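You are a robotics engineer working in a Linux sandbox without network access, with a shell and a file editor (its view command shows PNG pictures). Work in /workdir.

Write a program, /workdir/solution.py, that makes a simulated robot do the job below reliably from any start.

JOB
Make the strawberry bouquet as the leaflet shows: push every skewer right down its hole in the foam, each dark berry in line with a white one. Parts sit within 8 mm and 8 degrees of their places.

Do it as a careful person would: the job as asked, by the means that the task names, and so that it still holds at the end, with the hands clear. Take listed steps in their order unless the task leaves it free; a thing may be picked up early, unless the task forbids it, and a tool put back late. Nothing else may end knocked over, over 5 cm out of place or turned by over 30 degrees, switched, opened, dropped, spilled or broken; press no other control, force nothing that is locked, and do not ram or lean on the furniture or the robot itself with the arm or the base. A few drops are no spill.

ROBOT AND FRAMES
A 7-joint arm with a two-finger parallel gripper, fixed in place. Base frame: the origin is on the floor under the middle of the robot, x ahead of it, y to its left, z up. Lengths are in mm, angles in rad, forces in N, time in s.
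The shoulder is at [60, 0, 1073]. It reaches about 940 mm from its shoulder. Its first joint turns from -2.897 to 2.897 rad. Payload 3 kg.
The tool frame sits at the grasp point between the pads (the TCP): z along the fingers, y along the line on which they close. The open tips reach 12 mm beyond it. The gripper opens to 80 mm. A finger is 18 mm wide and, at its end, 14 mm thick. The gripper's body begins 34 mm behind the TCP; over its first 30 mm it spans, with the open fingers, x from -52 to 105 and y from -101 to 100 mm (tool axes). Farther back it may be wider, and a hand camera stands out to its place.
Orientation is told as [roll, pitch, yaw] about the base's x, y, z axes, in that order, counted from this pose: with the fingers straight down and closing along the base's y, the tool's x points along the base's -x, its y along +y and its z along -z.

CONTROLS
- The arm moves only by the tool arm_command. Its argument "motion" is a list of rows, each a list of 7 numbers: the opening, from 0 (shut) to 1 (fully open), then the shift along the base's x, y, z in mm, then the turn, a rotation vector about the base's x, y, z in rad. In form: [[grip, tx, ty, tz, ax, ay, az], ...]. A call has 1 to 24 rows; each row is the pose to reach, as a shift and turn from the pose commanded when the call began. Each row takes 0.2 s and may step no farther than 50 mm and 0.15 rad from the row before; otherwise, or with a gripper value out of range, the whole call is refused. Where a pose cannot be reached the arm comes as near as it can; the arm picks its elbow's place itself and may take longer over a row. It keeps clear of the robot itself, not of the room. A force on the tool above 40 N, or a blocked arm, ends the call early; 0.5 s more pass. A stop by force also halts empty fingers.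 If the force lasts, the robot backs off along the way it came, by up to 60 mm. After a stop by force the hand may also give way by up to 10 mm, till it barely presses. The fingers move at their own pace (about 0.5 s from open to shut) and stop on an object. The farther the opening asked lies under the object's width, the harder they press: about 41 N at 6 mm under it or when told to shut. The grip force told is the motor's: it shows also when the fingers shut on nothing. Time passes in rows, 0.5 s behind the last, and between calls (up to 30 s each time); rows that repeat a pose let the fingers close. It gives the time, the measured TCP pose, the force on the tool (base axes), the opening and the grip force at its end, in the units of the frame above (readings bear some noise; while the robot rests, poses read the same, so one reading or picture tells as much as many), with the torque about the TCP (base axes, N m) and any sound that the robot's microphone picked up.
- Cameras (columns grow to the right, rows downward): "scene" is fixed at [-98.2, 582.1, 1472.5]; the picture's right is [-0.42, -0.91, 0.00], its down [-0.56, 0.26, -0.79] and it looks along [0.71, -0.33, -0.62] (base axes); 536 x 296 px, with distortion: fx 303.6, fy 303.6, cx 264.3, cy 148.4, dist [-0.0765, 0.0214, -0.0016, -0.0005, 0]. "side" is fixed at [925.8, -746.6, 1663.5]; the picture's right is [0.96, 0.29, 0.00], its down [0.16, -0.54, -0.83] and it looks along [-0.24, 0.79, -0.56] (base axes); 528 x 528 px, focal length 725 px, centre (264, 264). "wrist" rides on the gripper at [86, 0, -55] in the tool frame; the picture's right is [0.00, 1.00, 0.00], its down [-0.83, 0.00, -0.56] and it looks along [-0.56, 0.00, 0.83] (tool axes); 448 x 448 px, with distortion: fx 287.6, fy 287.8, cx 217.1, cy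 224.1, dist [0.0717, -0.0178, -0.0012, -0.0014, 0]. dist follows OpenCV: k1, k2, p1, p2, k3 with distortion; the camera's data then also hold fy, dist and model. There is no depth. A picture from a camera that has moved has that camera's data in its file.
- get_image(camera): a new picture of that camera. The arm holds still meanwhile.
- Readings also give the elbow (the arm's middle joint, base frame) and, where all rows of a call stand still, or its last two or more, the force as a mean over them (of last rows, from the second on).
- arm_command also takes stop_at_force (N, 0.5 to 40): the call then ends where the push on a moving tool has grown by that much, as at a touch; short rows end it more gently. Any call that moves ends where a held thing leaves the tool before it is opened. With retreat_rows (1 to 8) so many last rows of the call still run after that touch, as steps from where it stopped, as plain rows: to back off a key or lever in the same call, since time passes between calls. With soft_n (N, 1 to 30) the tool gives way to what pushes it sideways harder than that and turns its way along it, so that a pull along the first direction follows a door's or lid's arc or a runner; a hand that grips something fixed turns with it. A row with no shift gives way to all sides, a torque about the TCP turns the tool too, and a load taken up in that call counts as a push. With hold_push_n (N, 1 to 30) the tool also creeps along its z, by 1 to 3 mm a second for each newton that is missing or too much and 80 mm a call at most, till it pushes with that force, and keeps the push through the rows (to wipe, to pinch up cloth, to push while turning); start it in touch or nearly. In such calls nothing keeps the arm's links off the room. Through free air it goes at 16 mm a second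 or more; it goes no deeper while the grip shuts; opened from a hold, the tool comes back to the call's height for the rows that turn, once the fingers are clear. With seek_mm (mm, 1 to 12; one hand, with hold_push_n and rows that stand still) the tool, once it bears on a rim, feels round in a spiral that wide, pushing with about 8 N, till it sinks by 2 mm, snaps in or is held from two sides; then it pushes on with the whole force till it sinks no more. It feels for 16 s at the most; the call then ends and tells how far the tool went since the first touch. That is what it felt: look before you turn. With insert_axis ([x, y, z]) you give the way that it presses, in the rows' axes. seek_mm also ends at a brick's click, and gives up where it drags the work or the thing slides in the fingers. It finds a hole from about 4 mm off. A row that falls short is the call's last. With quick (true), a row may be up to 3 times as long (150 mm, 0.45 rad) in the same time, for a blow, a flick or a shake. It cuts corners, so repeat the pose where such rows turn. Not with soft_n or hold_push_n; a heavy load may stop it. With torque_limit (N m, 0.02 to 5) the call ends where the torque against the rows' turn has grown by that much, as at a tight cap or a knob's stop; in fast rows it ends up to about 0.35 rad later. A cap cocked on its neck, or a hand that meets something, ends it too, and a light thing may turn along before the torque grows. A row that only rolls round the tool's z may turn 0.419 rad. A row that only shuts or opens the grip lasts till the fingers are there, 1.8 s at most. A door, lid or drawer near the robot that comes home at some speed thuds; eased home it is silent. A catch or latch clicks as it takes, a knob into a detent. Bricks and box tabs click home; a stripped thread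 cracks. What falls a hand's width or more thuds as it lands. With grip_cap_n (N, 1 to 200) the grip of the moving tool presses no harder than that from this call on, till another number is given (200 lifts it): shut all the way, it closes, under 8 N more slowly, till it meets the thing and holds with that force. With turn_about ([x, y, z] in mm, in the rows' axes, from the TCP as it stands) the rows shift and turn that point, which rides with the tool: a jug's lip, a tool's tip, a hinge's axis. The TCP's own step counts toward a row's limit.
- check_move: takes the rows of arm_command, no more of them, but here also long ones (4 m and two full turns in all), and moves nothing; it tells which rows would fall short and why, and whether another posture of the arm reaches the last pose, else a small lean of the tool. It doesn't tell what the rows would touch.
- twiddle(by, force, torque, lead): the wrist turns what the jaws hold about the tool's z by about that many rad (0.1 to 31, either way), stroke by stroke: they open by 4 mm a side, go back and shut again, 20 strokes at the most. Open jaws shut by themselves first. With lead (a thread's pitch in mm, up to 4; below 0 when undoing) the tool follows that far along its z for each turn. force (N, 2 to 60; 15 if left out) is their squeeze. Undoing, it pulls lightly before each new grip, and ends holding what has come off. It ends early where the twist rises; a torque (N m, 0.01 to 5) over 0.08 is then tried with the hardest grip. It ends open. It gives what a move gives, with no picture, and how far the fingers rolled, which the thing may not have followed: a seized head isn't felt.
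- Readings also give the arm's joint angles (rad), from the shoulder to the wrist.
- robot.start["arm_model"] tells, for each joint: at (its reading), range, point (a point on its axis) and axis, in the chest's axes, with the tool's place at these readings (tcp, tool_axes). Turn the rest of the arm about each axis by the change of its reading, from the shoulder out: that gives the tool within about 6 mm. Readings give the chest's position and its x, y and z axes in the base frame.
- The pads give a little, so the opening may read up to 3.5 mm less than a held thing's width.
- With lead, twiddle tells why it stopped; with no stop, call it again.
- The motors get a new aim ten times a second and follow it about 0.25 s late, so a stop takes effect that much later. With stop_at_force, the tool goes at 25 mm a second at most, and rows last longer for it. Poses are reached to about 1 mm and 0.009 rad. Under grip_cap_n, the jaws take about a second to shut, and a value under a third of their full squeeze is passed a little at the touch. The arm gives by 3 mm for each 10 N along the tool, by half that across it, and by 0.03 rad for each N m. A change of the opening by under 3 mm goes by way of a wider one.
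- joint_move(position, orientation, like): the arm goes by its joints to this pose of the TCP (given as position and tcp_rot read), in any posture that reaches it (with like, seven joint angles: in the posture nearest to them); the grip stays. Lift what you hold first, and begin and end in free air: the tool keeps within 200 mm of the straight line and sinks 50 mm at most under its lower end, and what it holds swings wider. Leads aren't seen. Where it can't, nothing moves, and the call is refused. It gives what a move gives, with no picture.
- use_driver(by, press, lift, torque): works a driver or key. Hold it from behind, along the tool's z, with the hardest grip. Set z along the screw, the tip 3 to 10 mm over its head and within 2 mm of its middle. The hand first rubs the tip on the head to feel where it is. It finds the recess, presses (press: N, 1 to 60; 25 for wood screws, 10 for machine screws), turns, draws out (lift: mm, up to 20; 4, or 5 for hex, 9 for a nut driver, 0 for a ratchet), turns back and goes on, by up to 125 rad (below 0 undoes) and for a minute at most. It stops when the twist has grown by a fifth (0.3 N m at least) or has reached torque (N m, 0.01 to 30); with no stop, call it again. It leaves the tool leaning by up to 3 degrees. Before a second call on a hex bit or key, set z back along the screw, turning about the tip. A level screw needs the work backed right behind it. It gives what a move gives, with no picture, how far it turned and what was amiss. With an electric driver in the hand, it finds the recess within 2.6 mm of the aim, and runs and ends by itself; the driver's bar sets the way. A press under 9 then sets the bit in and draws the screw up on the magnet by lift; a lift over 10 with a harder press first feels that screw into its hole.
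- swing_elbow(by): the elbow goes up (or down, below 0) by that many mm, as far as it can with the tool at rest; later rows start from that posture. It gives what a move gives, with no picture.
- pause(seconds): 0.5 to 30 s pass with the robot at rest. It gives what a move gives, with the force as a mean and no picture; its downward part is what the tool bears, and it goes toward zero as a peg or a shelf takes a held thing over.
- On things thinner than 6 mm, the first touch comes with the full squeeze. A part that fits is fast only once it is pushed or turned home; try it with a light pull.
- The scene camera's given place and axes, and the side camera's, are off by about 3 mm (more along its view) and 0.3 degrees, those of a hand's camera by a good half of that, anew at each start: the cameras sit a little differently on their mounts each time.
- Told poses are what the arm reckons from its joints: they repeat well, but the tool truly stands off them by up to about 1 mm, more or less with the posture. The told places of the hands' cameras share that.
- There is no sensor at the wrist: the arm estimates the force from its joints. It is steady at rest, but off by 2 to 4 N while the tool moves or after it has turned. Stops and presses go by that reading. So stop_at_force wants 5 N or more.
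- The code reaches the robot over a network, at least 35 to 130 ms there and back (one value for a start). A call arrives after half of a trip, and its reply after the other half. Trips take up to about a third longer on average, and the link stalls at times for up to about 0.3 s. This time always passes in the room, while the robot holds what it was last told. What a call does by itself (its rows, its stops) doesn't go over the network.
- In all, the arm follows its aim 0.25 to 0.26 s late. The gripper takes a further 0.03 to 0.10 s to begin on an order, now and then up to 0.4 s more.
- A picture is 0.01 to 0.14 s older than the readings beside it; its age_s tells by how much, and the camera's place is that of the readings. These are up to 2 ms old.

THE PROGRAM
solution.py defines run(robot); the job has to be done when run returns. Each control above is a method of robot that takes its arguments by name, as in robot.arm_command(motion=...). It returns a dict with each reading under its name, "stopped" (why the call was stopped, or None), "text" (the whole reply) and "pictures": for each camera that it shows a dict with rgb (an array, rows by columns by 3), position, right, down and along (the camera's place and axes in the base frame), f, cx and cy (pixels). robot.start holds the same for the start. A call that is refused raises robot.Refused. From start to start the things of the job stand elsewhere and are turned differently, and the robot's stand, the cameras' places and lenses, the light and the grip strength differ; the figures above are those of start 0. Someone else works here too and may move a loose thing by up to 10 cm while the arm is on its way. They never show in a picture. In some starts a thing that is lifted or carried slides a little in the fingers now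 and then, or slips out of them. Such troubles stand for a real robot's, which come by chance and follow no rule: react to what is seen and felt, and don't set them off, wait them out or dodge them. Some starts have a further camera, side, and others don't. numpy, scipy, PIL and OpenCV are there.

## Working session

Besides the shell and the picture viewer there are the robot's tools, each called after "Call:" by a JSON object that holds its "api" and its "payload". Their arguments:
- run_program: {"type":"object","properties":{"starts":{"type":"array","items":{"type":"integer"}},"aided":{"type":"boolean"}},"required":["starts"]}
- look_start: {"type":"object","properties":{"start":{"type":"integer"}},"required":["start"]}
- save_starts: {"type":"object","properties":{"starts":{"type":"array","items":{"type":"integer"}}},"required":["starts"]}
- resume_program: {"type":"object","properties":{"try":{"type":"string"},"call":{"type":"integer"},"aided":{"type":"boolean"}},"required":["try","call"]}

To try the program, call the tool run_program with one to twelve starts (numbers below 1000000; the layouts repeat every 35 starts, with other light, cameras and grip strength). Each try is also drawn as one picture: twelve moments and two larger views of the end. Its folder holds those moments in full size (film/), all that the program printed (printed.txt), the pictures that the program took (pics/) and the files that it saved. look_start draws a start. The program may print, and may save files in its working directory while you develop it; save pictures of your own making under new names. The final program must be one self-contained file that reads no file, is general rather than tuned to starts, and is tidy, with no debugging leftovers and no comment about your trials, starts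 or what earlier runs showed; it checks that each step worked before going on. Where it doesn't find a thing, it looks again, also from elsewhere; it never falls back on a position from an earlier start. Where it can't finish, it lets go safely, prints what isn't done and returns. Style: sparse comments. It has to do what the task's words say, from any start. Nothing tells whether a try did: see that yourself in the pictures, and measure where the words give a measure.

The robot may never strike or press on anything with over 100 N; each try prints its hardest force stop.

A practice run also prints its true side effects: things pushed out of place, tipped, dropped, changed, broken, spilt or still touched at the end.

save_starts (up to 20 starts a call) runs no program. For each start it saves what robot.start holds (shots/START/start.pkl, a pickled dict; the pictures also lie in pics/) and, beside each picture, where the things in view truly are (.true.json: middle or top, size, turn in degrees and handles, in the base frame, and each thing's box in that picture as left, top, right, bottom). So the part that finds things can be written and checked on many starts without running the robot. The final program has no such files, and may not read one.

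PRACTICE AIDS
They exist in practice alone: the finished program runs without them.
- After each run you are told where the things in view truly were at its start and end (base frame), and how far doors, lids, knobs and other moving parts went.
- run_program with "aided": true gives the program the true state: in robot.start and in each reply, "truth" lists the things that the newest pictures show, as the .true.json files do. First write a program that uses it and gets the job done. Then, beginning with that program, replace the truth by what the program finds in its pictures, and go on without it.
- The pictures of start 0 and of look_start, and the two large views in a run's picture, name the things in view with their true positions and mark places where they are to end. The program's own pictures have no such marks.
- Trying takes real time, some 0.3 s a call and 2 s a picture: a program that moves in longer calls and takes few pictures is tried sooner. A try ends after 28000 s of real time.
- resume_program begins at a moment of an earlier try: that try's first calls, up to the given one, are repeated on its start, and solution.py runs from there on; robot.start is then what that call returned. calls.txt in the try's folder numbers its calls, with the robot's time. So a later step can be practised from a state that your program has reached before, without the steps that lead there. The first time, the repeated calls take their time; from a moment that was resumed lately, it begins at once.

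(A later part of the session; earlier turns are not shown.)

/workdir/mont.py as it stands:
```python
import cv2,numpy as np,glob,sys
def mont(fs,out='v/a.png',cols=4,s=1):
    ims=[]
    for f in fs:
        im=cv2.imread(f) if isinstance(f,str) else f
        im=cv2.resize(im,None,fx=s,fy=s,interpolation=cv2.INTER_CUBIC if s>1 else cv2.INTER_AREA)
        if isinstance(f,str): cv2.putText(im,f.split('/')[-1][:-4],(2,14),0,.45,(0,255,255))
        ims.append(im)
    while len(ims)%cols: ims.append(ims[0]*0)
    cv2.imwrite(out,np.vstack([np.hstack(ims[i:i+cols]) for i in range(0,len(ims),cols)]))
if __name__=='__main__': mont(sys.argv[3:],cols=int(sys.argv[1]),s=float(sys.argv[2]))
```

```bash
cd /workdir && cat src/c_view.py src/d_find.py
```

```text
class View:
    """A wrist picture. mount holds the camera's shift and turn off its told place, in its own axes."""

    def __init__(self, picture, mount):
        self.told = (np.array(picture["position"], float),
                     np.array([picture[k] for k in ("right", "down", "along")], float))
        self.remount(mount)
        self.f = np.array([picture["f"], picture.get("fy", picture["f"])])
        self.middle = np.array([picture["cx"], picture["cy"]])
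        self.dist = np.array(picture.get("dist", np.zeros(5)), float)
        rgb = cv2.GaussianBlur(np.float32(picture["rgb"]), (0, 0), 0.6)
        self.size = np.array(rgb.shape[1::-1])
        self.rgb = rgb / np.float32(colour_cast(rgb))
        self.log = np.log(self.rgb + 6)
        self.grey = self.log.mean(2)
        self.red = self.log[..., 0] - self.log[..., 1]
        self.yellow = self.log[..., 1] - self.log[..., 2]

    def remount(self, mount):
        self.eye = self.told[0] + mount[:3] @ self.told[1]
        self.axes = Rotation.from_rotvec(mount[3:]).as_matrix() @ self.told[1]

    def project(self, points):
        q = (points - self.eye) @ self.axes.T
        x, y = (np.clip(q[..., i] / np.maximum(q[..., 2], 1), -1.3, 1.3) for i in (0, 1))
        k1, k2, p1, p2, k3 = self.dist
        r = x * x + y * y
        bend = 1 + r * (k1 + r * (k2 + r * k3))
        return self.middle + self.f * np.stack([x * bend + 2 * p1 * x * y + p2 * (r + 2 * x * x),
                                                y * bend + 2 * p2 * x * y + p1 * (r + 2 * y * y)], -1)

    def rays(self, pixels):
        flat = ((np.asarray(pixels, float) - self.middle) / self.f).reshape(-1, 1, 2)
        flat = cv2.undistortPoints(flat, np.eye(3), self.dist)[:, 0]
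        return unit(np.c_[flat, np.ones(len(flat))] @ self.axes)

    def on_level(self, pixels, z):
        rays = self.rays(pixels)
        return self.eye + rays * ((z - self.eye[2]) / np.minimum(rays[:, 2:], -1e-3))

    def scale(self, points):
        """Pixels per mm at these points."""
        return self.f[0] / np.maximum((points - self.eye) @ self.axes[2], 1)

    def inside(self, pixels, margin=3):
        return ((pixels >= margin) & (pixels < self.size - 1 - margin)).all(-1)

    def sees(self, points, balls):
        return self.inside(self.project(points)) & (sight_gap(self.eye, points, balls) > 0)

    def edges(self, image, pixels, normals, reach):
        """Along each normal, the place and steepness of the steepest rise (of change, in colour)."""
        steps = np.arange(-reach - 1, reach + 1.01, 0.5)
        values = sample(image, pixels[:, None] + steps[:, None] * normals[:, None])
        slope = (values[:, 2:] - values[:, :-2])
        if slope.ndim == 3:
            slope = np.linalg.norm(slope, axis=2)
        peak = slope[:, 1:-1].argmax(1) + 1
        left, top, right = (slope[np.arange(len(peak)), peak + k] for k in (-1, 0, 1))
        shift = steps[peak + 1] + np.clip(0.25 * (right - left) / np.maximum(2 * top - left - right, 1e-6), -.5, .5)
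        return pixels + shift[:, None] * normals, np.where(top >= np.maximum(left, right), top, 0)


def sample(image, pixels):
    flat = np.float32(pixels).reshape(-1, 2)
    padded = np.resize(flat, (len(flat) // 512 + 1, 512, 2))
    values = cv2.remap(image, padded, None, cv2.INTER_LINEAR, borderMode=cv2.BORDER_REPLICATE)
    return values.reshape(-1, *image.shape[2:])[:len(flat)].reshape(pixels.shape[:-1] + image.shape[2:])


def colour_cast(rgb):
    """The commonest tint among the bright, nearly grey pixels."""
    pixels = rgb[::3, ::3].reshape(-1, 3)
    pixels = np.log(pixels[(pixels.min(1) > 60) & (pixels.max(1) < 245)])
    tints = pixels - pixels.mean(1, keepdims=True)
    cast = np.zeros(3)
    for radius in (0.2, 0.12, 0.08):
        near = np.linalg.norm(tints - cast, axis=1) < radius
        if near.sum() > 50:
            cast = np.median(tints[near], axis=0)
    return np.exp(cast)


def sight_gap(eye, points, balls):
    """How far each line of sight passes from the nearest ball."""
    flat = points.reshape(-1, 3)
    if not len(balls):
        return np.full(points.shape[:-1], np.inf)
    eyes = np.broadcast_to(eye, points.shape).reshape(-1, 3)
    gaps = rod_distance(np.float32(balls[:, :3].T[:, None]), eyes, flat, 0) - balls[:, 3]
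    return gaps.min(1).reshape(points.shape[:-1])


def outward(outline):
    """Unit normals of closed convex outlines (..., points, 2)."""
    along = np.roll(outline, -1, -2) - np.roll(outline, 1, -2)
    normal = unit(along[..., ::-1] * [1, -1])
    return normal * np.sign(dot(normal, outline - outline.mean(-2, keepdims=True)))[..., None]


def peaks(image, least, apart):
    rows, columns = np.nonzero((image > least) & (image >= cv2.dilate(image, np.ones((apart, apart)))))
    order = np.argsort(-image[rows, columns])
    return np.c_[columns, rows][order]


def dark_spots(view):
    """Small round dark spots on a bright, grey ground."""
    response = np.zeros_like(view.grey)
    for sigma in (1.6, 2.4, 3.6, 5.2):
        blurred = cv2.GaussianBlur(view.grey, (0, 0), sigma)
        xx, yy, xy = (cv2.Sobel(blurred, -1, *d, scale=sigma ** 2 / 4) for d in ((2, 0), (0, 2), (1, 1)))
        response = np.maximum(response, (xx + yy) / 2 - np.hypot((xx - yy) / 2, xy))
    ground = cv2.medianBlur(np.uint8(np.clip(view.rgb, 0, 255)), 31).astype(float)
    plain = (ground.min(2) > 0.85 * ground.max(2)) & (ground.min(2) > 0.55 * np.percentile(ground.min(2), 98))
    return peaks(response * plain, 0.07, 7)[:150].astype(float)


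def find_pot(view, levels):
    """The pot whose hole pattern best fits the dark spots, with its foam within these heights."""
    pixels = dark_spots(view)
    if len(pixels) < 5:
        return None
    level = np.mean(levels)
    spots = (view.on_level(pixels, level) - view.eye)[:, :2] @ [1, 1j]
    pattern = Pot(np.zeros(3), 0.0).mouths()[1:, :2] @ [1, 1j]
    tree = cKDTree(np.c_[spots.real, spots.imag])
    pairs = tree.query_pairs(100, output_type="ndarray")
    first, second = spots[np.r_[pairs, pairs[:, ::-1]].T]
    ends = np.array([(0, 1), (0, 4), (0, 5), (4, 5), (4, 8), (5, 8), (8, 9)])
    turn = ((second - first)[:, None] / (pattern[ends[:, 1]] - pattern[ends[:, 0]]))
    centre = first[:, None] - turn * pattern[ends[:, 0]]
    z = view.eye[2] + (level - view.eye[2]) / np.abs(turn)
    fits = (z > levels[0]) & (z < levels[1])
    if not fits.any():
        return None
    turn, centre, z = turn[fits], centre[fits], z[fits]
    holes = centre[:, None] + turn[:, None] * pattern
    miss = tree.query(np.stack([holes.real, holes.imag], -1))[0] / np.abs(turn)[:, None]
    score = np.maximum(1 - (miss / 4.5) ** 2, 0).sum(1)
    best = score.argmax()
    if score[best] < 5.5:
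        return None
    offset = centre[best] / abs(turn[best])
    return Pot(np.array([view.eye[0] + offset.real, view.eye[1] + offset.imag, z[best]]), np.angle(turn[best]))


def sight_holes(view, pot, balls):
    """The holes whose rims show plainly near their expected places, and their middles in the picture."""
    circle = heading(np.arange(24) * np.pi / 12) * MOUTH_RADIUS
    bright = np.ascontiguousarray(view.rgb[..., 2])
    holes, middles = [], []
    for hole, mouth in enumerate(pot.mouths()):
        clear = view.sees(mouth + circle, balls)
        if hole == 0 or clear.sum() < 12:
            continue
        rim, scale = view.project(mouth + circle), view.scale(mouth)
        normals = outward(rim)
        foam = np.percentile(sample(bright, view.project(mouth + 1.9 * circle)), 70)
        design = np.c_[normals, np.ones(24)]
        fit = np.zeros(3)
        for reach in (3.5, 2.0, 1.2):
            found, slope = view.edges(bright, rim + fit[:2], normals, max(reach * scale, 1.5))
            offset, good = dot(found - rim, normals), clear & (slope > 0.07 * foam)
            for limit in (np.inf, 1.5, 0.8, 0.6):
                used = good & (np.abs(design @ fit - offset) < limit * max(scale, 1))
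                fit = np.linalg.solve(design[used].T @ design[used] + np.diag([.01, .01, 2]),
                                      design[used].T @ offset[used])
        if used.sum() >= 13 and abs(fit[2]) < 0.9 * max(scale, 1):
            holes.append(hole)
            middles.append(view.project(mouth) + fit[:2])
    return holes, np.reshape(middles, (-1, 2))


def track_pot(view, pot, balls, least=4):
    """The pot's place refitted to this view, or None if it isn't about where it was."""
    holes, middles = sight_holes(view, pot, balls)
    if len(holes) < least:
        return None
    seen = view.on_level(middles, pot.centre[2])

    def moved(x):
        return Pot(pot.centre + [x[0], x[1], 0], pot.yaw + x[2] / 50)

    fit = least_squares(lambda x: (moved(x).mouths()[holes] - seen)[:, :2].ravel(), np.zeros(3),
                        loss="cauchy", f_scale=0.5)
    agree = np.linalg.norm(fit.fun.reshape(-1, 2), axis=1) < 1.2
    return moved(fit.x) if agree.sum() >= max(least, 0.6 * len(holes)) else None


def calibrate(sightings, pot):
    """The pot's place and the camera's mount, from (view, holes, middles) taken from several sides."""
    spread = np.array([1.8, 1.8, 2.5, 0.003, 0.003, 0.003])
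    wobble = np.array([0.35, 0.35, 0.35, 0.001, 0.001, 0.001])

    def moved(x):
        return Pot(pot.centre + x[:3], pot.yaw + x[3] / 50)

    def misfit(x):
        mouths, errors = moved(x).mouths(), []
        for (view, holes, middles), own in zip(sightings, x[10:].reshape(-1, 6)):
            view.remount(x[4:10] * spread + own * wobble)
            errors.append((view.project(mouths[holes]) - middles).ravel() / 0.25)
        return np.concatenate([*errors, x[4:]])

    fit = least_squares(misfit, np.zeros(10 + 6 * len(sightings)))
    if np.abs(fit.x[4:]).max() > 5 or np.sqrt(np.mean(fit.fun ** 2)) > 2:
        raise Setback("the views of the pot disagree")
    return moved(fit.x), fit.x[4:10] * spread


def silhouette(view, cloud, count):
    """Evenly spread points of the convex outline that a body shows to the camera."""
    pixels = view.project(cloud)
    hull = cv2.convexHull(np.float32(pixels), returnPoints=False)[:, 0]
    ring = np.r_[hull, hull[0]]
    run = np.r_[0, np.cumsum(np.linalg.norm(np.diff(pixels[ring], axis=0), axis=1))]
    at = np.linspace(0, run[-1], count, endpoint=False)
    return np.stack([np.interp(at, run, cloud[ring, i]) for i in range(3)], 1)


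def fit_outline(view, image, outline, x, spread, reaches, least, usable):
    """The x that brings outline(x) onto the picture's edges, and which of its points then lie on one."""
    prior = np.eye(len(x)) * (5 / np.asarray(spread)) ** 2
    for reach in reaches:
        pixels = view.project(outline(x))
        normals = outward(pixels)
        found, slope = view.edges(image, pixels, normals, reach)
        offset, good = dot(found - pixels, normals), usable & view.inside(found) & (slope > least)
        design = np.stack([dot(view.project(outline(x + e)) - pixels, normals) for e in np.eye(len(x))], 1)
        step = np.zeros(len(x))
        for _ in range(8):
            weighted = design.T * good / (1 + ((design @ step - offset) / max(reach / 3, 0.8)) ** 2)
            step = np.linalg.solve(weighted @ design + prior, weighted @ offset - prior @ x)
        x = x + step
    return x, good & (np.abs(design @ step - offset) < reaches[-1] * 0.7)


def track_stand(view, stand, balls):
    """The stand's place refitted to this view, or None if it isn't about where it was."""
    for reaches in ((14, 7), (4, 2)):
        points = silhouette(view, stand.corners(), 160)
        local = (points - stand.centre) @ frame(UP, heading(stand.yaw))
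        usable = view.sees(points, balls)

        def moved(x):
            return Stand(stand.centre + [x[0], x[1], 0], stand.yaw + x[2] / 100)

        x, agree = fit_outline(view, -view.yellow, lambda x: moved(x).at(local), np.zeros(3), 100, reaches,
                               0.04, usable)
        stand = moved(x)
    sides = [np.abs(local[:, i] - s * STAND_SIZE[i] / 2) < 1 for i in (0, 1) for s in (-1, 1)]
    shown = sum((agree & side).sum() >= 8 for side in sides)
    return stand if shown >= 3 and agree.sum() > 0.55 * usable.sum() else None


def wooden_blocks(view, level):
    """Rough places of wooden things of about a stand's size, with their tops at this level; best first."""
    cell = 6.0
    span = np.arange(-110, 111) * cell
    plan = np.stack([*np.meshgrid(span + view.eye[0], span + view.eye[1]), np.full((221, 221), level - 8)], -1)
    pixels = view.project(plan)
    wood = np.clip((view.yellow - 0.15) / 0.2, 0, 1) * (view.yellow > 1.3 * view.red)
    wood = np.float32(sample(wood, pixels) * view.inside(pixels))
    x, y = np.meshgrid(span[85:136], span[85:136])
    yaws, scores = np.arange(0, np.pi, np.pi / 30), []
    for c, s in zip(np.cos(yaws), np.sin(yaws)):
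        beyond = np.maximum(np.abs(c * x + s * y) - STAND_SIZE[0] / 2, np.abs(c * y - s * x) - STAND_SIZE[1] / 2)
        top, around = beyond < 0, (beyond > 5) & (beyond < 30)
        scores.append(cv2.filter2D(wood, -1, top / top.sum() - around / around.sum()))
    best, blocks = np.argmax(scores, 0), []
    for i, j in peaks(np.max(scores, 0), 0.3, 41):
        centre = np.r_[plan[j, i, :2], level]
        if all(np.linalg.norm(centre - block.centre) > STAND_SIZE[1] for block in blocks):
            blocks.append(Stand(centre, yaws[best[j, i]]))
    return blocks


def head_cloud(skewer):
    if skewer.kind == "heart":
        t = np.linspace(-2.5, 2.5, 70)
        depth = 20.5 - 1.72 * (13 * np.cos(t) - 5 * np.cos(2 * t) - 2 * np.cos(3 * t) - np.cos(4 * t))
        face = skewer.below_top(depth) + np.outer(27.2 * np.sin(t) ** 3, skewer.across)
        half = 2.5 * np.cross(skewer.axis, skewer.across)
        return np.r_[face + half, face - half]
    ring = heading(np.arange(36) * np.pi / 18) @ frame(skewer.axis, skewer.across).T
    return (skewer.below_top(BERRY_PROFILE[:, :1]) + BERRY_PROFILE[:, 1:, None] * ring).reshape(-1, 3)


def likeness(log, kind):
    """From 0 to 1, how well each pixel's colour suits this kind of head."""
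    def above(values, level):
        return np.clip((values - level) / 0.08 + 0.5, 0, 1)

    red, yellow = log[..., 0] - log[..., 1], log[..., 1] - log[..., 2]
    if kind == "heart":
        return above(red, 0.6) * above(-yellow, -0.15)
    if kind == "white":
        return above(-np.abs(red), -0.16) * above(-np.abs(yellow), -0.2)
    if kind == "pink":
        return above(red - yellow, 0.22) * above(-red, -0.75) * above(-yellow, -0.04)
    return above(red, 0.12) * above(yellow, 0.02) * above(1.3 * red - yellow, 0)


def locate_head(view, skewer, ways, ranges, balls):
    """The shift that brings the head onto its outline in the picture, and how well it fits, from 0 to 1.

    The search runs along the three ways (rows), each within its range.
    """
    scale = view.scale(skewer.waist)
    smooth = cv2.medianBlur(np.uint8(np.clip(view.rgb, 0, 255)), 2 * int(min(2 * scale, 7)) + 1)
    smooth = view.log if skewer.kind == "heart" else np.log(np.float32(smooth) + 6)
    colour = likeness(smooth, skewer.kind)
    image = np.dstack([smooth, 0.35 * colour])

    cloud = head_cloud(skewer)
    points = silhouette(view, cloud, 60)
    normals = outward(view.project(points)) * max(scale, 1.5)
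    grid = np.stack(np.meshgrid(*(np.linspace(low, high, int((high - low) / 1.5) + 2) for low, high in ranges)), -1)
    grid = grid.reshape(-1, 3)
    pixels = view.project(points + (grid @ ways)[:, None])
    contrast = np.linalg.norm(sample(image, pixels + normals) - sample(image, pixels - normals), axis=2)
    inner, outer = (sample(colour, pixels + side * 1.5 * normals) for side in (-1, 1))
    score = np.tanh(contrast / 0.25) * (0.3 + 0.7 * inner) + 0.7 * (inner - outer)
    score = np.where(view.inside(pixels), score, 0.8) * view.sees(points, balls)
    x = grid[score.sum(1).argmax()]

    points = silhouette(view, cloud + x @ ways, 90) - x @ ways
    usable = view.sees(points + x @ ways, balls)
    if usable.sum() < 25:
        return x @ ways, 0.0
    x, agree = fit_outline(view, image, lambda x: points + x @ ways, x, np.ptp(ranges, axis=1) / 3,
                           np.maximum(np.array([1.8, 1.2]) * scale, 1.5), 0.025, usable)
    pixels, middle = view.project(points + x @ ways)[usable], view.project(skewer.waist + x @ ways)
    filling = sample(colour, middle + np.multiply.outer([0.4, 0.6, 0.8], pixels - middle)).mean()
    return x @ ways, agree.sum() / usable.sum() * min(filling / 0.8, 1) ** 2


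def trace_stick(view, skewer, sweep=0.5):
    """The skewer turned about its head onto the stick in the picture, and whether a plain end showed."""
    tan = np.log((view.rgb[..., :2].mean(2) + 40) / (view.rgb[..., 2] + 40))
    to_head, pixel = skewer.waist - view.eye, 1 / view.f[0]
    axes = frame(to_head, -skewer.axis)

    def arc_to(points):
        return np.arctan2((points - view.eye) @ axes[:, 0], (points - view.eye) @ axes[:, 2])

    def ray(bearing, arc, aside=0.0):
        bearing, arc, aside = (v[..., None] for v in np.broadcast_arrays(bearing, arc, aside))
        out = heading(bearing[..., 0])
        return (np.sin(arc) * out + np.cos(arc) * UP + aside * np.cross(UP, out)) @ axes.T

    def read(*place):
        pixels = view.project(view.eye + 100 * ray(*place))
        return sample(tan, pixels) * view.inside(pixels, 0)

    # The stick is the unbroken tan ridge that runs out from behind the head and its leaves.
    leaves = skewer.below_top(52) + 12 * frame(skewer.axis, -to_head)[:, 0]
    arcs = np.arange(arc_to(np.r_[head_cloud(skewer), [leaves]]).max() + 3 * pixel, 1.3, pixel)
    stick = skewer.below_top(np.arange(45, LENGTH[skewer.kind]))
    half = np.interp(arcs, arc_to(stick), STICK_RADIUS / np.linalg.norm(stick - view.eye, axis=1))
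    bearings = np.arange(-sweep, sweep, 0.004)[:, None]
    core = (read(bearings, arcs, 0.5 * half) + read(bearings, arcs, -0.5 * half)) / 2
    ridge = sum(np.tanh(np.maximum(core - read(bearings, arcs, side * (half + 2.2 * pixel)), 0) / 0.25)
                for side in (-1, 1)) / 2
    gap = (core < 0.09) & (np.roll(core, -1, 1) < 0.09) & (np.arange(len(arcs)) >= 7)
    ends = gap.argmax(1)
    run = np.arange(len(arcs)) < ends[:, None]
    score = (ridge * run).sum(1) * (1 - 0.5 * np.abs(bearings[:, 0]))
    best = score.argmax()
    if score[best] < 4:
        return None, False
    near = slice(max(best - 5, 0), best + 6)
    weight = (ridge[near] * run[best]).sum(1)
    bearing = np.average(bearings[near, 0], weights=np.maximum(weight - 0.8 * weight.max(), 0))
    end = ends[best]

    def tip_at(arc):
        way, reach = ray(bearing, arc), LENGTH[skewer.kind] - WAIST[skewer.kind]
        beyond = np.sqrt(max(reach ** 2 - to_head @ to_head + (way @ to_head) ** 2, 0))
        return view.eye + way * (way @ to_head + beyond)

    fine = arcs[end] + np.arange(-6, 7, 0.25) * pixel
    drop = read(bearing, fine - 1.5 * pixel) - read(bearing, fine + 1.5 * pixel)
    tip = tip_at(fine[drop.argmax()] - 0.5 * half[end])
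    shown = (drop.max() > 0.055 and ridge[best, max(end - 10, 0):end - 2].mean() > 0.3
             and view.inside(view.project(tip), 5))
    if not shown:
        tip = tip_at(arc_to(skewer.tip))
    axis = unit(skewer.waist - tip)
    return Skewer(skewer.kind, tip, axis, frame(axis, skewer.across)[:, 0]), shown


def head_drift(before, after, skewer):
    """By how many pixels the pattern of the held head has moved between two views."""
    mask = np.zeros(after.grey.shape, np.uint8)
    cv2.fillConvexPoly(mask, np.int32(after.project(silhouette(after, head_cloud(skewer), 40))), 1)
    mask = cv2.erode(mask, np.ones((11, 11)), borderValue=0)
    pixels = np.argwhere(mask)[::3, ::-1]
    patterns = []
    for view in (before, after):
        detail = view.grey - cv2.medianBlur(np.uint8(view.grey * 44), 11) / np.float32(44)
        patterns.append(cv2.GaussianBlur(np.tanh(detail / 0.2), (0, 0), 1.0))
    shifts = np.stack(np.meshgrid(np.arange(-4, 4.1, 0.5), np.arange(-6, 6.1, 0.25)), -1).reshape(-1, 2)
    old, new = sample(patterns[0], pixels), sample(patterns[1], pixels + shifts[:, None])
    match = unit(new - new.mean(1, keepdims=True)) @ unit(old - old.mean())
    best = (match - 0.003 * np.abs(shifts).sum(1)).argmax()
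    return np.linalg.norm(shifts[best]) if match[best] > 0.25 else np.inf


def pad_balls(p, R, width):
    local = [(x, side * (width / 2 + 6), z) for side in (-1, 1) for x in (-4, 5) for z in (-14, -4, 6)]
    return np.c_[p + local @ R.T, np.full(12, 8.0)]


def heart_turn(view, heart):
    """By how much the heart is turned about its stick from the given one, or None if it doesn't show."""
    near = np.zeros(view.grey.shape, np.uint8)
    cv2.circle(near, np.int32(view.project(heart.waist)).tolist(), int(42 * view.scale(heart.waist)), 1, -1)
    pixels = np.argwhere(likeness(view.log, "heart") * near > 0.5)[:, ::-1]
    if len(pixels) < 60:
        return None
    seen = cv2.convexHull(np.float32(pixels))[:, 0]
    ways = heading(np.arange(36) * np.pi / 36)[:, :2].T
    turns = np.radians(np.arange(-90, 90, 0.5))
    errors = []
    for turn in turns:
        cloud = head_cloud(replace(heart, across=rotation(turn * heart.axis) @ heart.across))
        errors.append(np.std(np.ptp(view.project(cloud) @ ways, axis=0) - np.ptp(seen @ ways, axis=0)))
    return turns[np.argmin(errors)]
```

```bash
cd /workdir && cat src/x_log.py rep.py dev.py; ls runs; ls runs/010_start0; cat runs/010_start0/printed.txt | head -30; ls start0 start0/pics
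```

```text
# ---- development logging
import pickle, time, sys, traceback
np.set_printoptions(suppress=True,precision=1,linewidth=200)
_run=run
def run(robot):
    LOG=[]; TXT=open('log.txt','w'); S=dict(t=0,truth=robot.start.get('truth'),job=None,hc=None)
    def say(*a): print('%.1f'%S['t'],*a,file=TXT,flush=True)
    def stack():
        f=sys._getframe(2); n=[]
        while f:
            if isinstance(f.f_locals.get('self'),Job) and f.f_code.co_name!='w': n.append(f.f_code.co_name)
            f=f.f_back
        return '<'.join(n[:-1])
    def near(p): return min(S['truth'][1:],key=lambda t:np.linalg.norm(t['centre']-p))
    def terr():
        j=S['job']
        if not S['truth'] or not j or not j.held: return None
        k=j.held.placed(j.arm.p,j.arm.R); c=k.below_top(LENGTH[k.kind]/2)
        return (near(c)['centre']-c)@frame(k.axis,j.arm.R[:,1])
    def fmt(x):
        if isinstance(x,(float,np.floating)): return '%.2f'%x
        if isinstance(x,(tuple,list)): return '('+' '.join(map(fmt,x))+')'
        if isinstance(x,Skewer): return f'{x.kind}{x.tip}'
        if isinstance(x,(Pot,Stand)): return f'{x.centre}{np.degrees(x.yaw):.1f}'
        if isinstance(x,Option): return 'cost %.1f spin %.0f short %.0f'%(x.cost,np.degrees(x.spin),x.short)
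        if isinstance(x,View): return 'view'
        if isinstance(x,np.ndarray) and x.ndim>1: return ''
        return str(x)
    class R:
        start=robot.start; Refused=robot.Refused
        def __getattr__(s,n):
            def call(**kw):
                o=getattr(robot,n)(**kw); S['t']=o.get('t',S['t']); old=S['truth']; S['truth']=o.get('truth'); j=S['job']; tag=stack(); S['n']=S.get('n',0)+1
                if old and S['truth'] and (np.linalg.norm(np.subtract(old[0]['centre'],S['truth'][0]['centre']))>1.5 or abs(old[0]['yaw']-S['truth'][0]['yaw'])>1.5): say('!! POT',old[0]['centre'],old[0]['yaw'],S['truth'][0]['centre'],S['truth'][0]['yaw'],tag)
                if n=='get_image':
                    c=dict(o['pictures']['wrist']); c['rgb']=cv2.imencode('.png',c['rgb'])[1]
                    LOG.append(dict(tag=tag,n=S['n'],pic=c,truth=S['truth'],p=j.arm.p,R=j.arm.R,width=j.arm.width,filled=sorted(j.bench.filled),held=j.held and dict(vars(j.held)),mount=j.mount,
                        pot=j.bench.pot and dict(vars(j.bench.pot)),stands=[dict(vars(k),stock=dict(k.stock)) for k in j.bench.stands]))
                    say('PIC',S['n'],tag,'w',j.arm.width,'terr',terr())
                elif 'position' in o:
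                    extra=[l for l in o['text'].split('\n') if not l.startswith(('t:','pos','tcp','wrist','mom','grip','fing','joint','elbow','chest','mean'))]
                    bad=extra or np.linalg.norm(o['wrist_force'])>14
                    say('!!' if bad else '  ',S['n'],n,tag,o['position'],'F',o['wrist_force'],'w',o['gripper_width'],'q',np.array(o['joint angles']),*extra)
                return o
            return call
    def spy(owner,name,after=None):
        f=owner[name] if isinstance(owner,dict) else getattr(owner,name)
        def w(*a,**k):
            t=time.process_time(); r=f(*a,**k); t=time.process_time()-t
            if 'take_stock' not in stack() or name!='locate_head':
                if name!='path' or t>1 or r is None or r[2].min()<5: say('     ',name,fmt(r) if name!='path' else r and r[2].min(),'cpu %.1f'%t if t>.5 else '',after(*a) if after else '')
            return r
        owner.__setitem__(name,w) if isinstance(owner,dict) else setattr(owner,name,w)
    G=globals()
    for n in ('locate_head','trace_stick','head_drift','track_stand','find_pot','calibrate','heart_turn','fallen_skewers'):
        if n in G: spy(G,n)
    spy(G,'track_pot',lambda *a:S['truth'] and (S['truth'][0]['centre'][:2],S['truth'][0]['yaw']))
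    spy(Planner,'path'); spy(Bench,'choose'); spy(Job,'plan_put'); spy(Job,'stage',lambda j,p,*a:p)
    spy(Job,'measure_held',lambda *a:terr()); spy(Job,'take_stock',lambda j:[k.stock for k in j.bench.stands])
    init=Job.__init__
    def ini(j,r): init(j,r); S['job']=j
    Job.__init__=ini
    sinit=Setback.__init__
    def si(e,*a): Exception.__init__(e,*a); say('!! SETBACK',*a,stack(),S['truth'] and [(t['name'][:4],t['centre'],t['tilt']) for t in S['truth'] if t['tilt']>35])
    Setback.__init__=si
    try: _run(R())
    except BaseException:
        say('!! CRASH',traceback.format_exc()); raise
    finally:
        pickle.dump(LOG,open('log.pkl','wb')); say('END',S['truth'])
import sys,glob,re,numpy as np
def judge(T):
    if not T: return 'no truth'
    pot=T[0]; c=np.array(pot['centre'][:2]); out=[]; used=set(); worst=0
    for t in T[1:]:
        k=t['name'].split()[0]
        if k not in('heart','pearl','pink','dark') or not('pop' in t['name'] or 'pick' in t['name']): continue
        r,z,a0={'heart':(0,933,0),'pearl':(40,909,45),'pink':(65,886,0),'dark':(65,886,45)}[k]
        d=[np.linalg.norm(np.r_[c+r*np.array([np.cos(a),np.sin(a)]),z]-t['centre']) for a in np.radians(pot['yaw']+a0+90*np.arange(4))]
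        used.add((k,np.argmin(d))); worst=max(worst,min(d))
        if min(d)>5 or t['centre'][2]>z+2: out.append((k,t['centre'],t['tilt']))
        if k=='heart': hy=t['yaw']-pot['yaw']
    return f"{'OK' if not out and len(used)==13 and abs(hy)<6 else 'BAD'} worst {worst:.1f} heart {hy} {out}"
for d in sorted(glob.glob(f'runs/{int(sys.argv[1]):03d}_*')):
    L=open(d+'/log.txt').read().split('\n'); end=[l for l in L if ' END ' in l]
    print('==',d,end[0].split()[0] if end else '',judge(eval(end[0].split(' END ')[1])) if end else 'unfinished','| stages',sum(' stage ' in l for l in L),'unseen',sum('measure_held False' in l for l in L),'jm',sum('joint_move' in l for l in L),'press',sum('slide<press_down' in l for l in L)//2)
    if len(sys.argv)>2: continue
    for l in L:
        if '!!' in l or ' path ' in l: print('  ',re.sub(r' q \[.*?\]','',l)[:210])
import glob,pickle,time,sys,os
exec(''.join(open(f).read() for f in sorted(glob.glob('/workdir/src/[a-e]_*.py'))))
from mont import mont
np.set_printoptions(suppress=True,precision=2,linewidth=200)
def getpic(e):
    c=dict(e['pic']); c['rgb']=cv2.imdecode(c['rgb'],1); return c
RUNS=['007_start0']+[f'008_start{s}' for s in (1,3,5,7,8,18)]
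def pics(run):
    return [dict(e,i=i) for i,e in enumerate(pickle.load(open(f'/workdir/runs/{run}/log.pkl','rb'))) if 'pic' in e]
def tpot(e):
    t=e['truth'][0]; return Pot(np.array([*t['centre'][:2],858.]),np.radians(t['yaw']))
def tstock(e):
    out=[]
    for t in e['truth']:
        k={'pearl':'white'}.get(t['name'].split()[0],t['name'].split()[0])
        if ('pop' in t['name'] or 'pick' in t['name']) and abs(t['foot_top_z'][0]-736)<3 and t['tilt']<5:
            out.append(Skewer(k,np.array([*t['centre'][:2],736.]),UP,heading(np.radians(t['yaw']))))
    return out
def tstands(e):
    T=e['truth']; out=[]
    for idx in ([2,3,6,8,10,11],[4,5,7,9,12,13]):
        P=np.array([T[i]['centre'] for i in idx]); d=P[1]-P[0]
        out.append(Stand(np.array([*P.mean(0)[:2],776.]),np.arctan2(d[1],d[0])))
    return out
def tballs(e):
    p=tpot(e); b=[p.seat(h).balls() for h in e['filled']]+[s.balls() for s in tstock(e)]
    if e['held']: b.append(Skewer(**e['held']).placed(e['p'],e['R']).balls())
    return np.vstack(b)
M=pickle.load(open('/workdir/mounts.pkl','rb'))
NB=np.zeros((0,4))
def draw(im,v,P,c=(0,255,0),s=1):
    for u in v.project(P).reshape(-1,2): cv2.circle(im,tuple(np.int32(np.round((u+.5)*s-.5))),0 if s==1 else 1,c,-1)
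002_start1
004_start0
005_start0
006_start0
007_start0
008_start1
008_start18
008_start3
008_start5
008_start7
008_start8
009_start0
010_start0
010_start18
010_start8
calls.txt
film
film.png
log.pkl
log.txt
pics
printed.txt
solution.py
0.008726646259971648 [np.float64(1.2829865820434903), np.float64(3.9124192782285405), np.float64(3.3583339670482184), np.float64(0.9125344493225831), np.float64(2.2821472718415463), np.float64(2.427882838916189), None, np.float64(2.6246372751528027), np.float64(3.959147409551999), np.float64(1.9312462985979046), np.float64(2.7637891811141535), np.float64(3.336558821481155), np.float64(2.582498599002064)]
0.0 [np.float64(2.3295212332812816), np.float64(3.4909666841181264), np.float64(2.2424424759613526), np.float64(2.5674680900944473), np.float64(-3.749052703123988), np.float64(2.9186917050622947), np.float64(2.552803394802413), np.float64(2.300520992874493), np.float64(3.1833411145214034), np.float64(1.2680048375511777), None, np.float64(2.0152599973915852), np.float64(1.577280515134953)]
start0:
pics

start0/pics:
000_scene.json
000_scene.png
000_side.json
000_side.png
000_wrist.json
000_wrist.png
```

View /workdir/start0/pics/000_side.png

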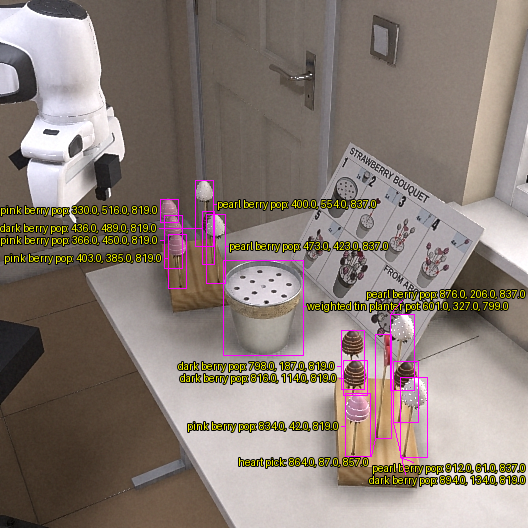

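```bash
cd /workdir && for r in runs/010_*; do echo $r; grep -A1 "PIC.*press_down" $r/log.txt | grep locate_head | sed 's/.*locate_head//' | tr '\n' ' '; echo; done; python3 rep.py 10; ls shots | wc -l; ls shots/0 shots/0/pics; python3 -c "
import json,glob
for f in glob.glob('shots/0/**/*side*.true.json',recursive=True):
    t=json.load(open(f)); print([x['name'] for x in (t if isinstance(t,list) else t['things'])])
"
```

```text
runs/010_start0
 ([-0.4  0.6 -2.6] 0.37)    ([ 0.8  0.2 -1.9] 0.70)    ([ 0.7  0.6 -3.2] 0.73)    ([ 2.6 -2.3  3.2] 0.49)    ([-1.2  2.6  2.4] 0.76)    ([-1.3 -0.6 -2.9] 0.70)    ([ 0.2  1.1 -2.2] 0.80)    ([-1.   1.4  2.1] 0.70)    ([ 0.7  0.8 -2. ] 0.91)    ([-0.2  1.1  2. ] 0.84)    ([-0.5  1.2  2.1] 0.88)    ([1.5 0.2 1.7] 0.79)    ([-0.2  0.  -0.6] 0.87)    ([-1.   1.3  1.9] 0.86)   
runs/010_start18
 ([-0.6  0.1 -4.4] 0.46)    ([ 2.6 -1.8  2.3] 0.80)    ([ 1.5 -0.7 -2.8] 0.70)    ([-1.   0.8 -2.5] 0.66)    ([-1.6  1.7  3.2] 0.66)    ([1.2 1.2 2. ] 0.51)    ([0.9 0.1 1.5] 0.57)    ([ 0.4  0.2 -0.1] 0.79)    ([ 0.2  0.4 -1.3] 0.71)    ([-1.6  0.5  1.7] 0.66)    ([1.4 0.1 2.3] 0.61)    ([ 1.2 -0.3  1.6] 0.53)    ([-0.3  2.   2.6] 0.82)    ([-0.4  2.   2.6] 0.76)    ([-2.  -0.1  3. ] 0.81)    ([-0.1  0.6 -1.4] 0.70)   
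runs/010_start8
 ([ 0.5  2.2 -5.6] 0.53)    ([ 0.1 -2.5  3. ] 0.66)    ([ 0.2  2.3 -2. ] 0.62)    ([-0.9  0.7 -2.2] 0.64)    ([0.8 2.1 3.9] 0.46)    ([1.  1.7 4. ] 0.52)    ([1.1 1.6 4.1] 0.52)    ([ 2.  -0.2  2.5] 0.60)    ([ 0.8 -1.3  2.1] 0.50)    ([ 0.5  0.  -1.8] 0.80)    ([0.2 1.9 2.3] 0.82)    ([ 0.8 -0.1 -1.5] 0.90)    ([ 0.4 -1.7  1.9] 0.62)    ([ 0.5 -1.6  2.2] 0.61)    ([1.4 0.2 3.4] 0.76)    ([1.4 0.2 3.3] 0.70)    ([-0.8  2.   3.3] 0.81)    ([-0.4  0.4 -0.4] 0.79)   
== runs/010_start0 475.4 OK worst 3.2 heart 0.0 [] | stages 17 unseen 11 jm 7 press 1
== runs/010_start18 457.9 OK worst 2.2 heart 0.0 [] | stages 13 unseen 6 jm 3 press 3
== runs/010_start8 488.3 OK worst 3.2 heart 1.0 [] | stages 13 unseen 5 jm 2 press 6
   239.8 !! 168 arm_command slide<press_down<push_home<insert [788.6, -282.3, 975.2] F [1.9, -1.1, 2.2] w 0.0 stopped in row 10: the force on the tool changed by as much as was asked; the commanded pose now lies o
   369.0 !! 258 arm_command slide<press_down<push_home<insert [738.9, -348.9, 975.3] F [0.9, -2.6, 1.0] w 0.0 stopped in row 10: the force on the tool changed by as much as was asked; the commanded pose now lies o
40
shots/0:
pics
start.pkl

shots/0/pics:
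000_scene.json
000_scene.png
000_scene.true.json
000_side.json
000_side.png
000_side.true.json
000_wrist.json
000_wrist.png
000_wrist.true.json
['weighted tin planter pot', 'heart pick', 'pearl berry pop', 'pearl berry pop', 'pearl berry pop', 'pearl berry pop', 'pink berry pop', 'dark berry pop', 'pink berry pop', 'dark berry pop', 'pink berry pop', 'dark berry pop', 'pink berry pop', 'dark berry pop']
```

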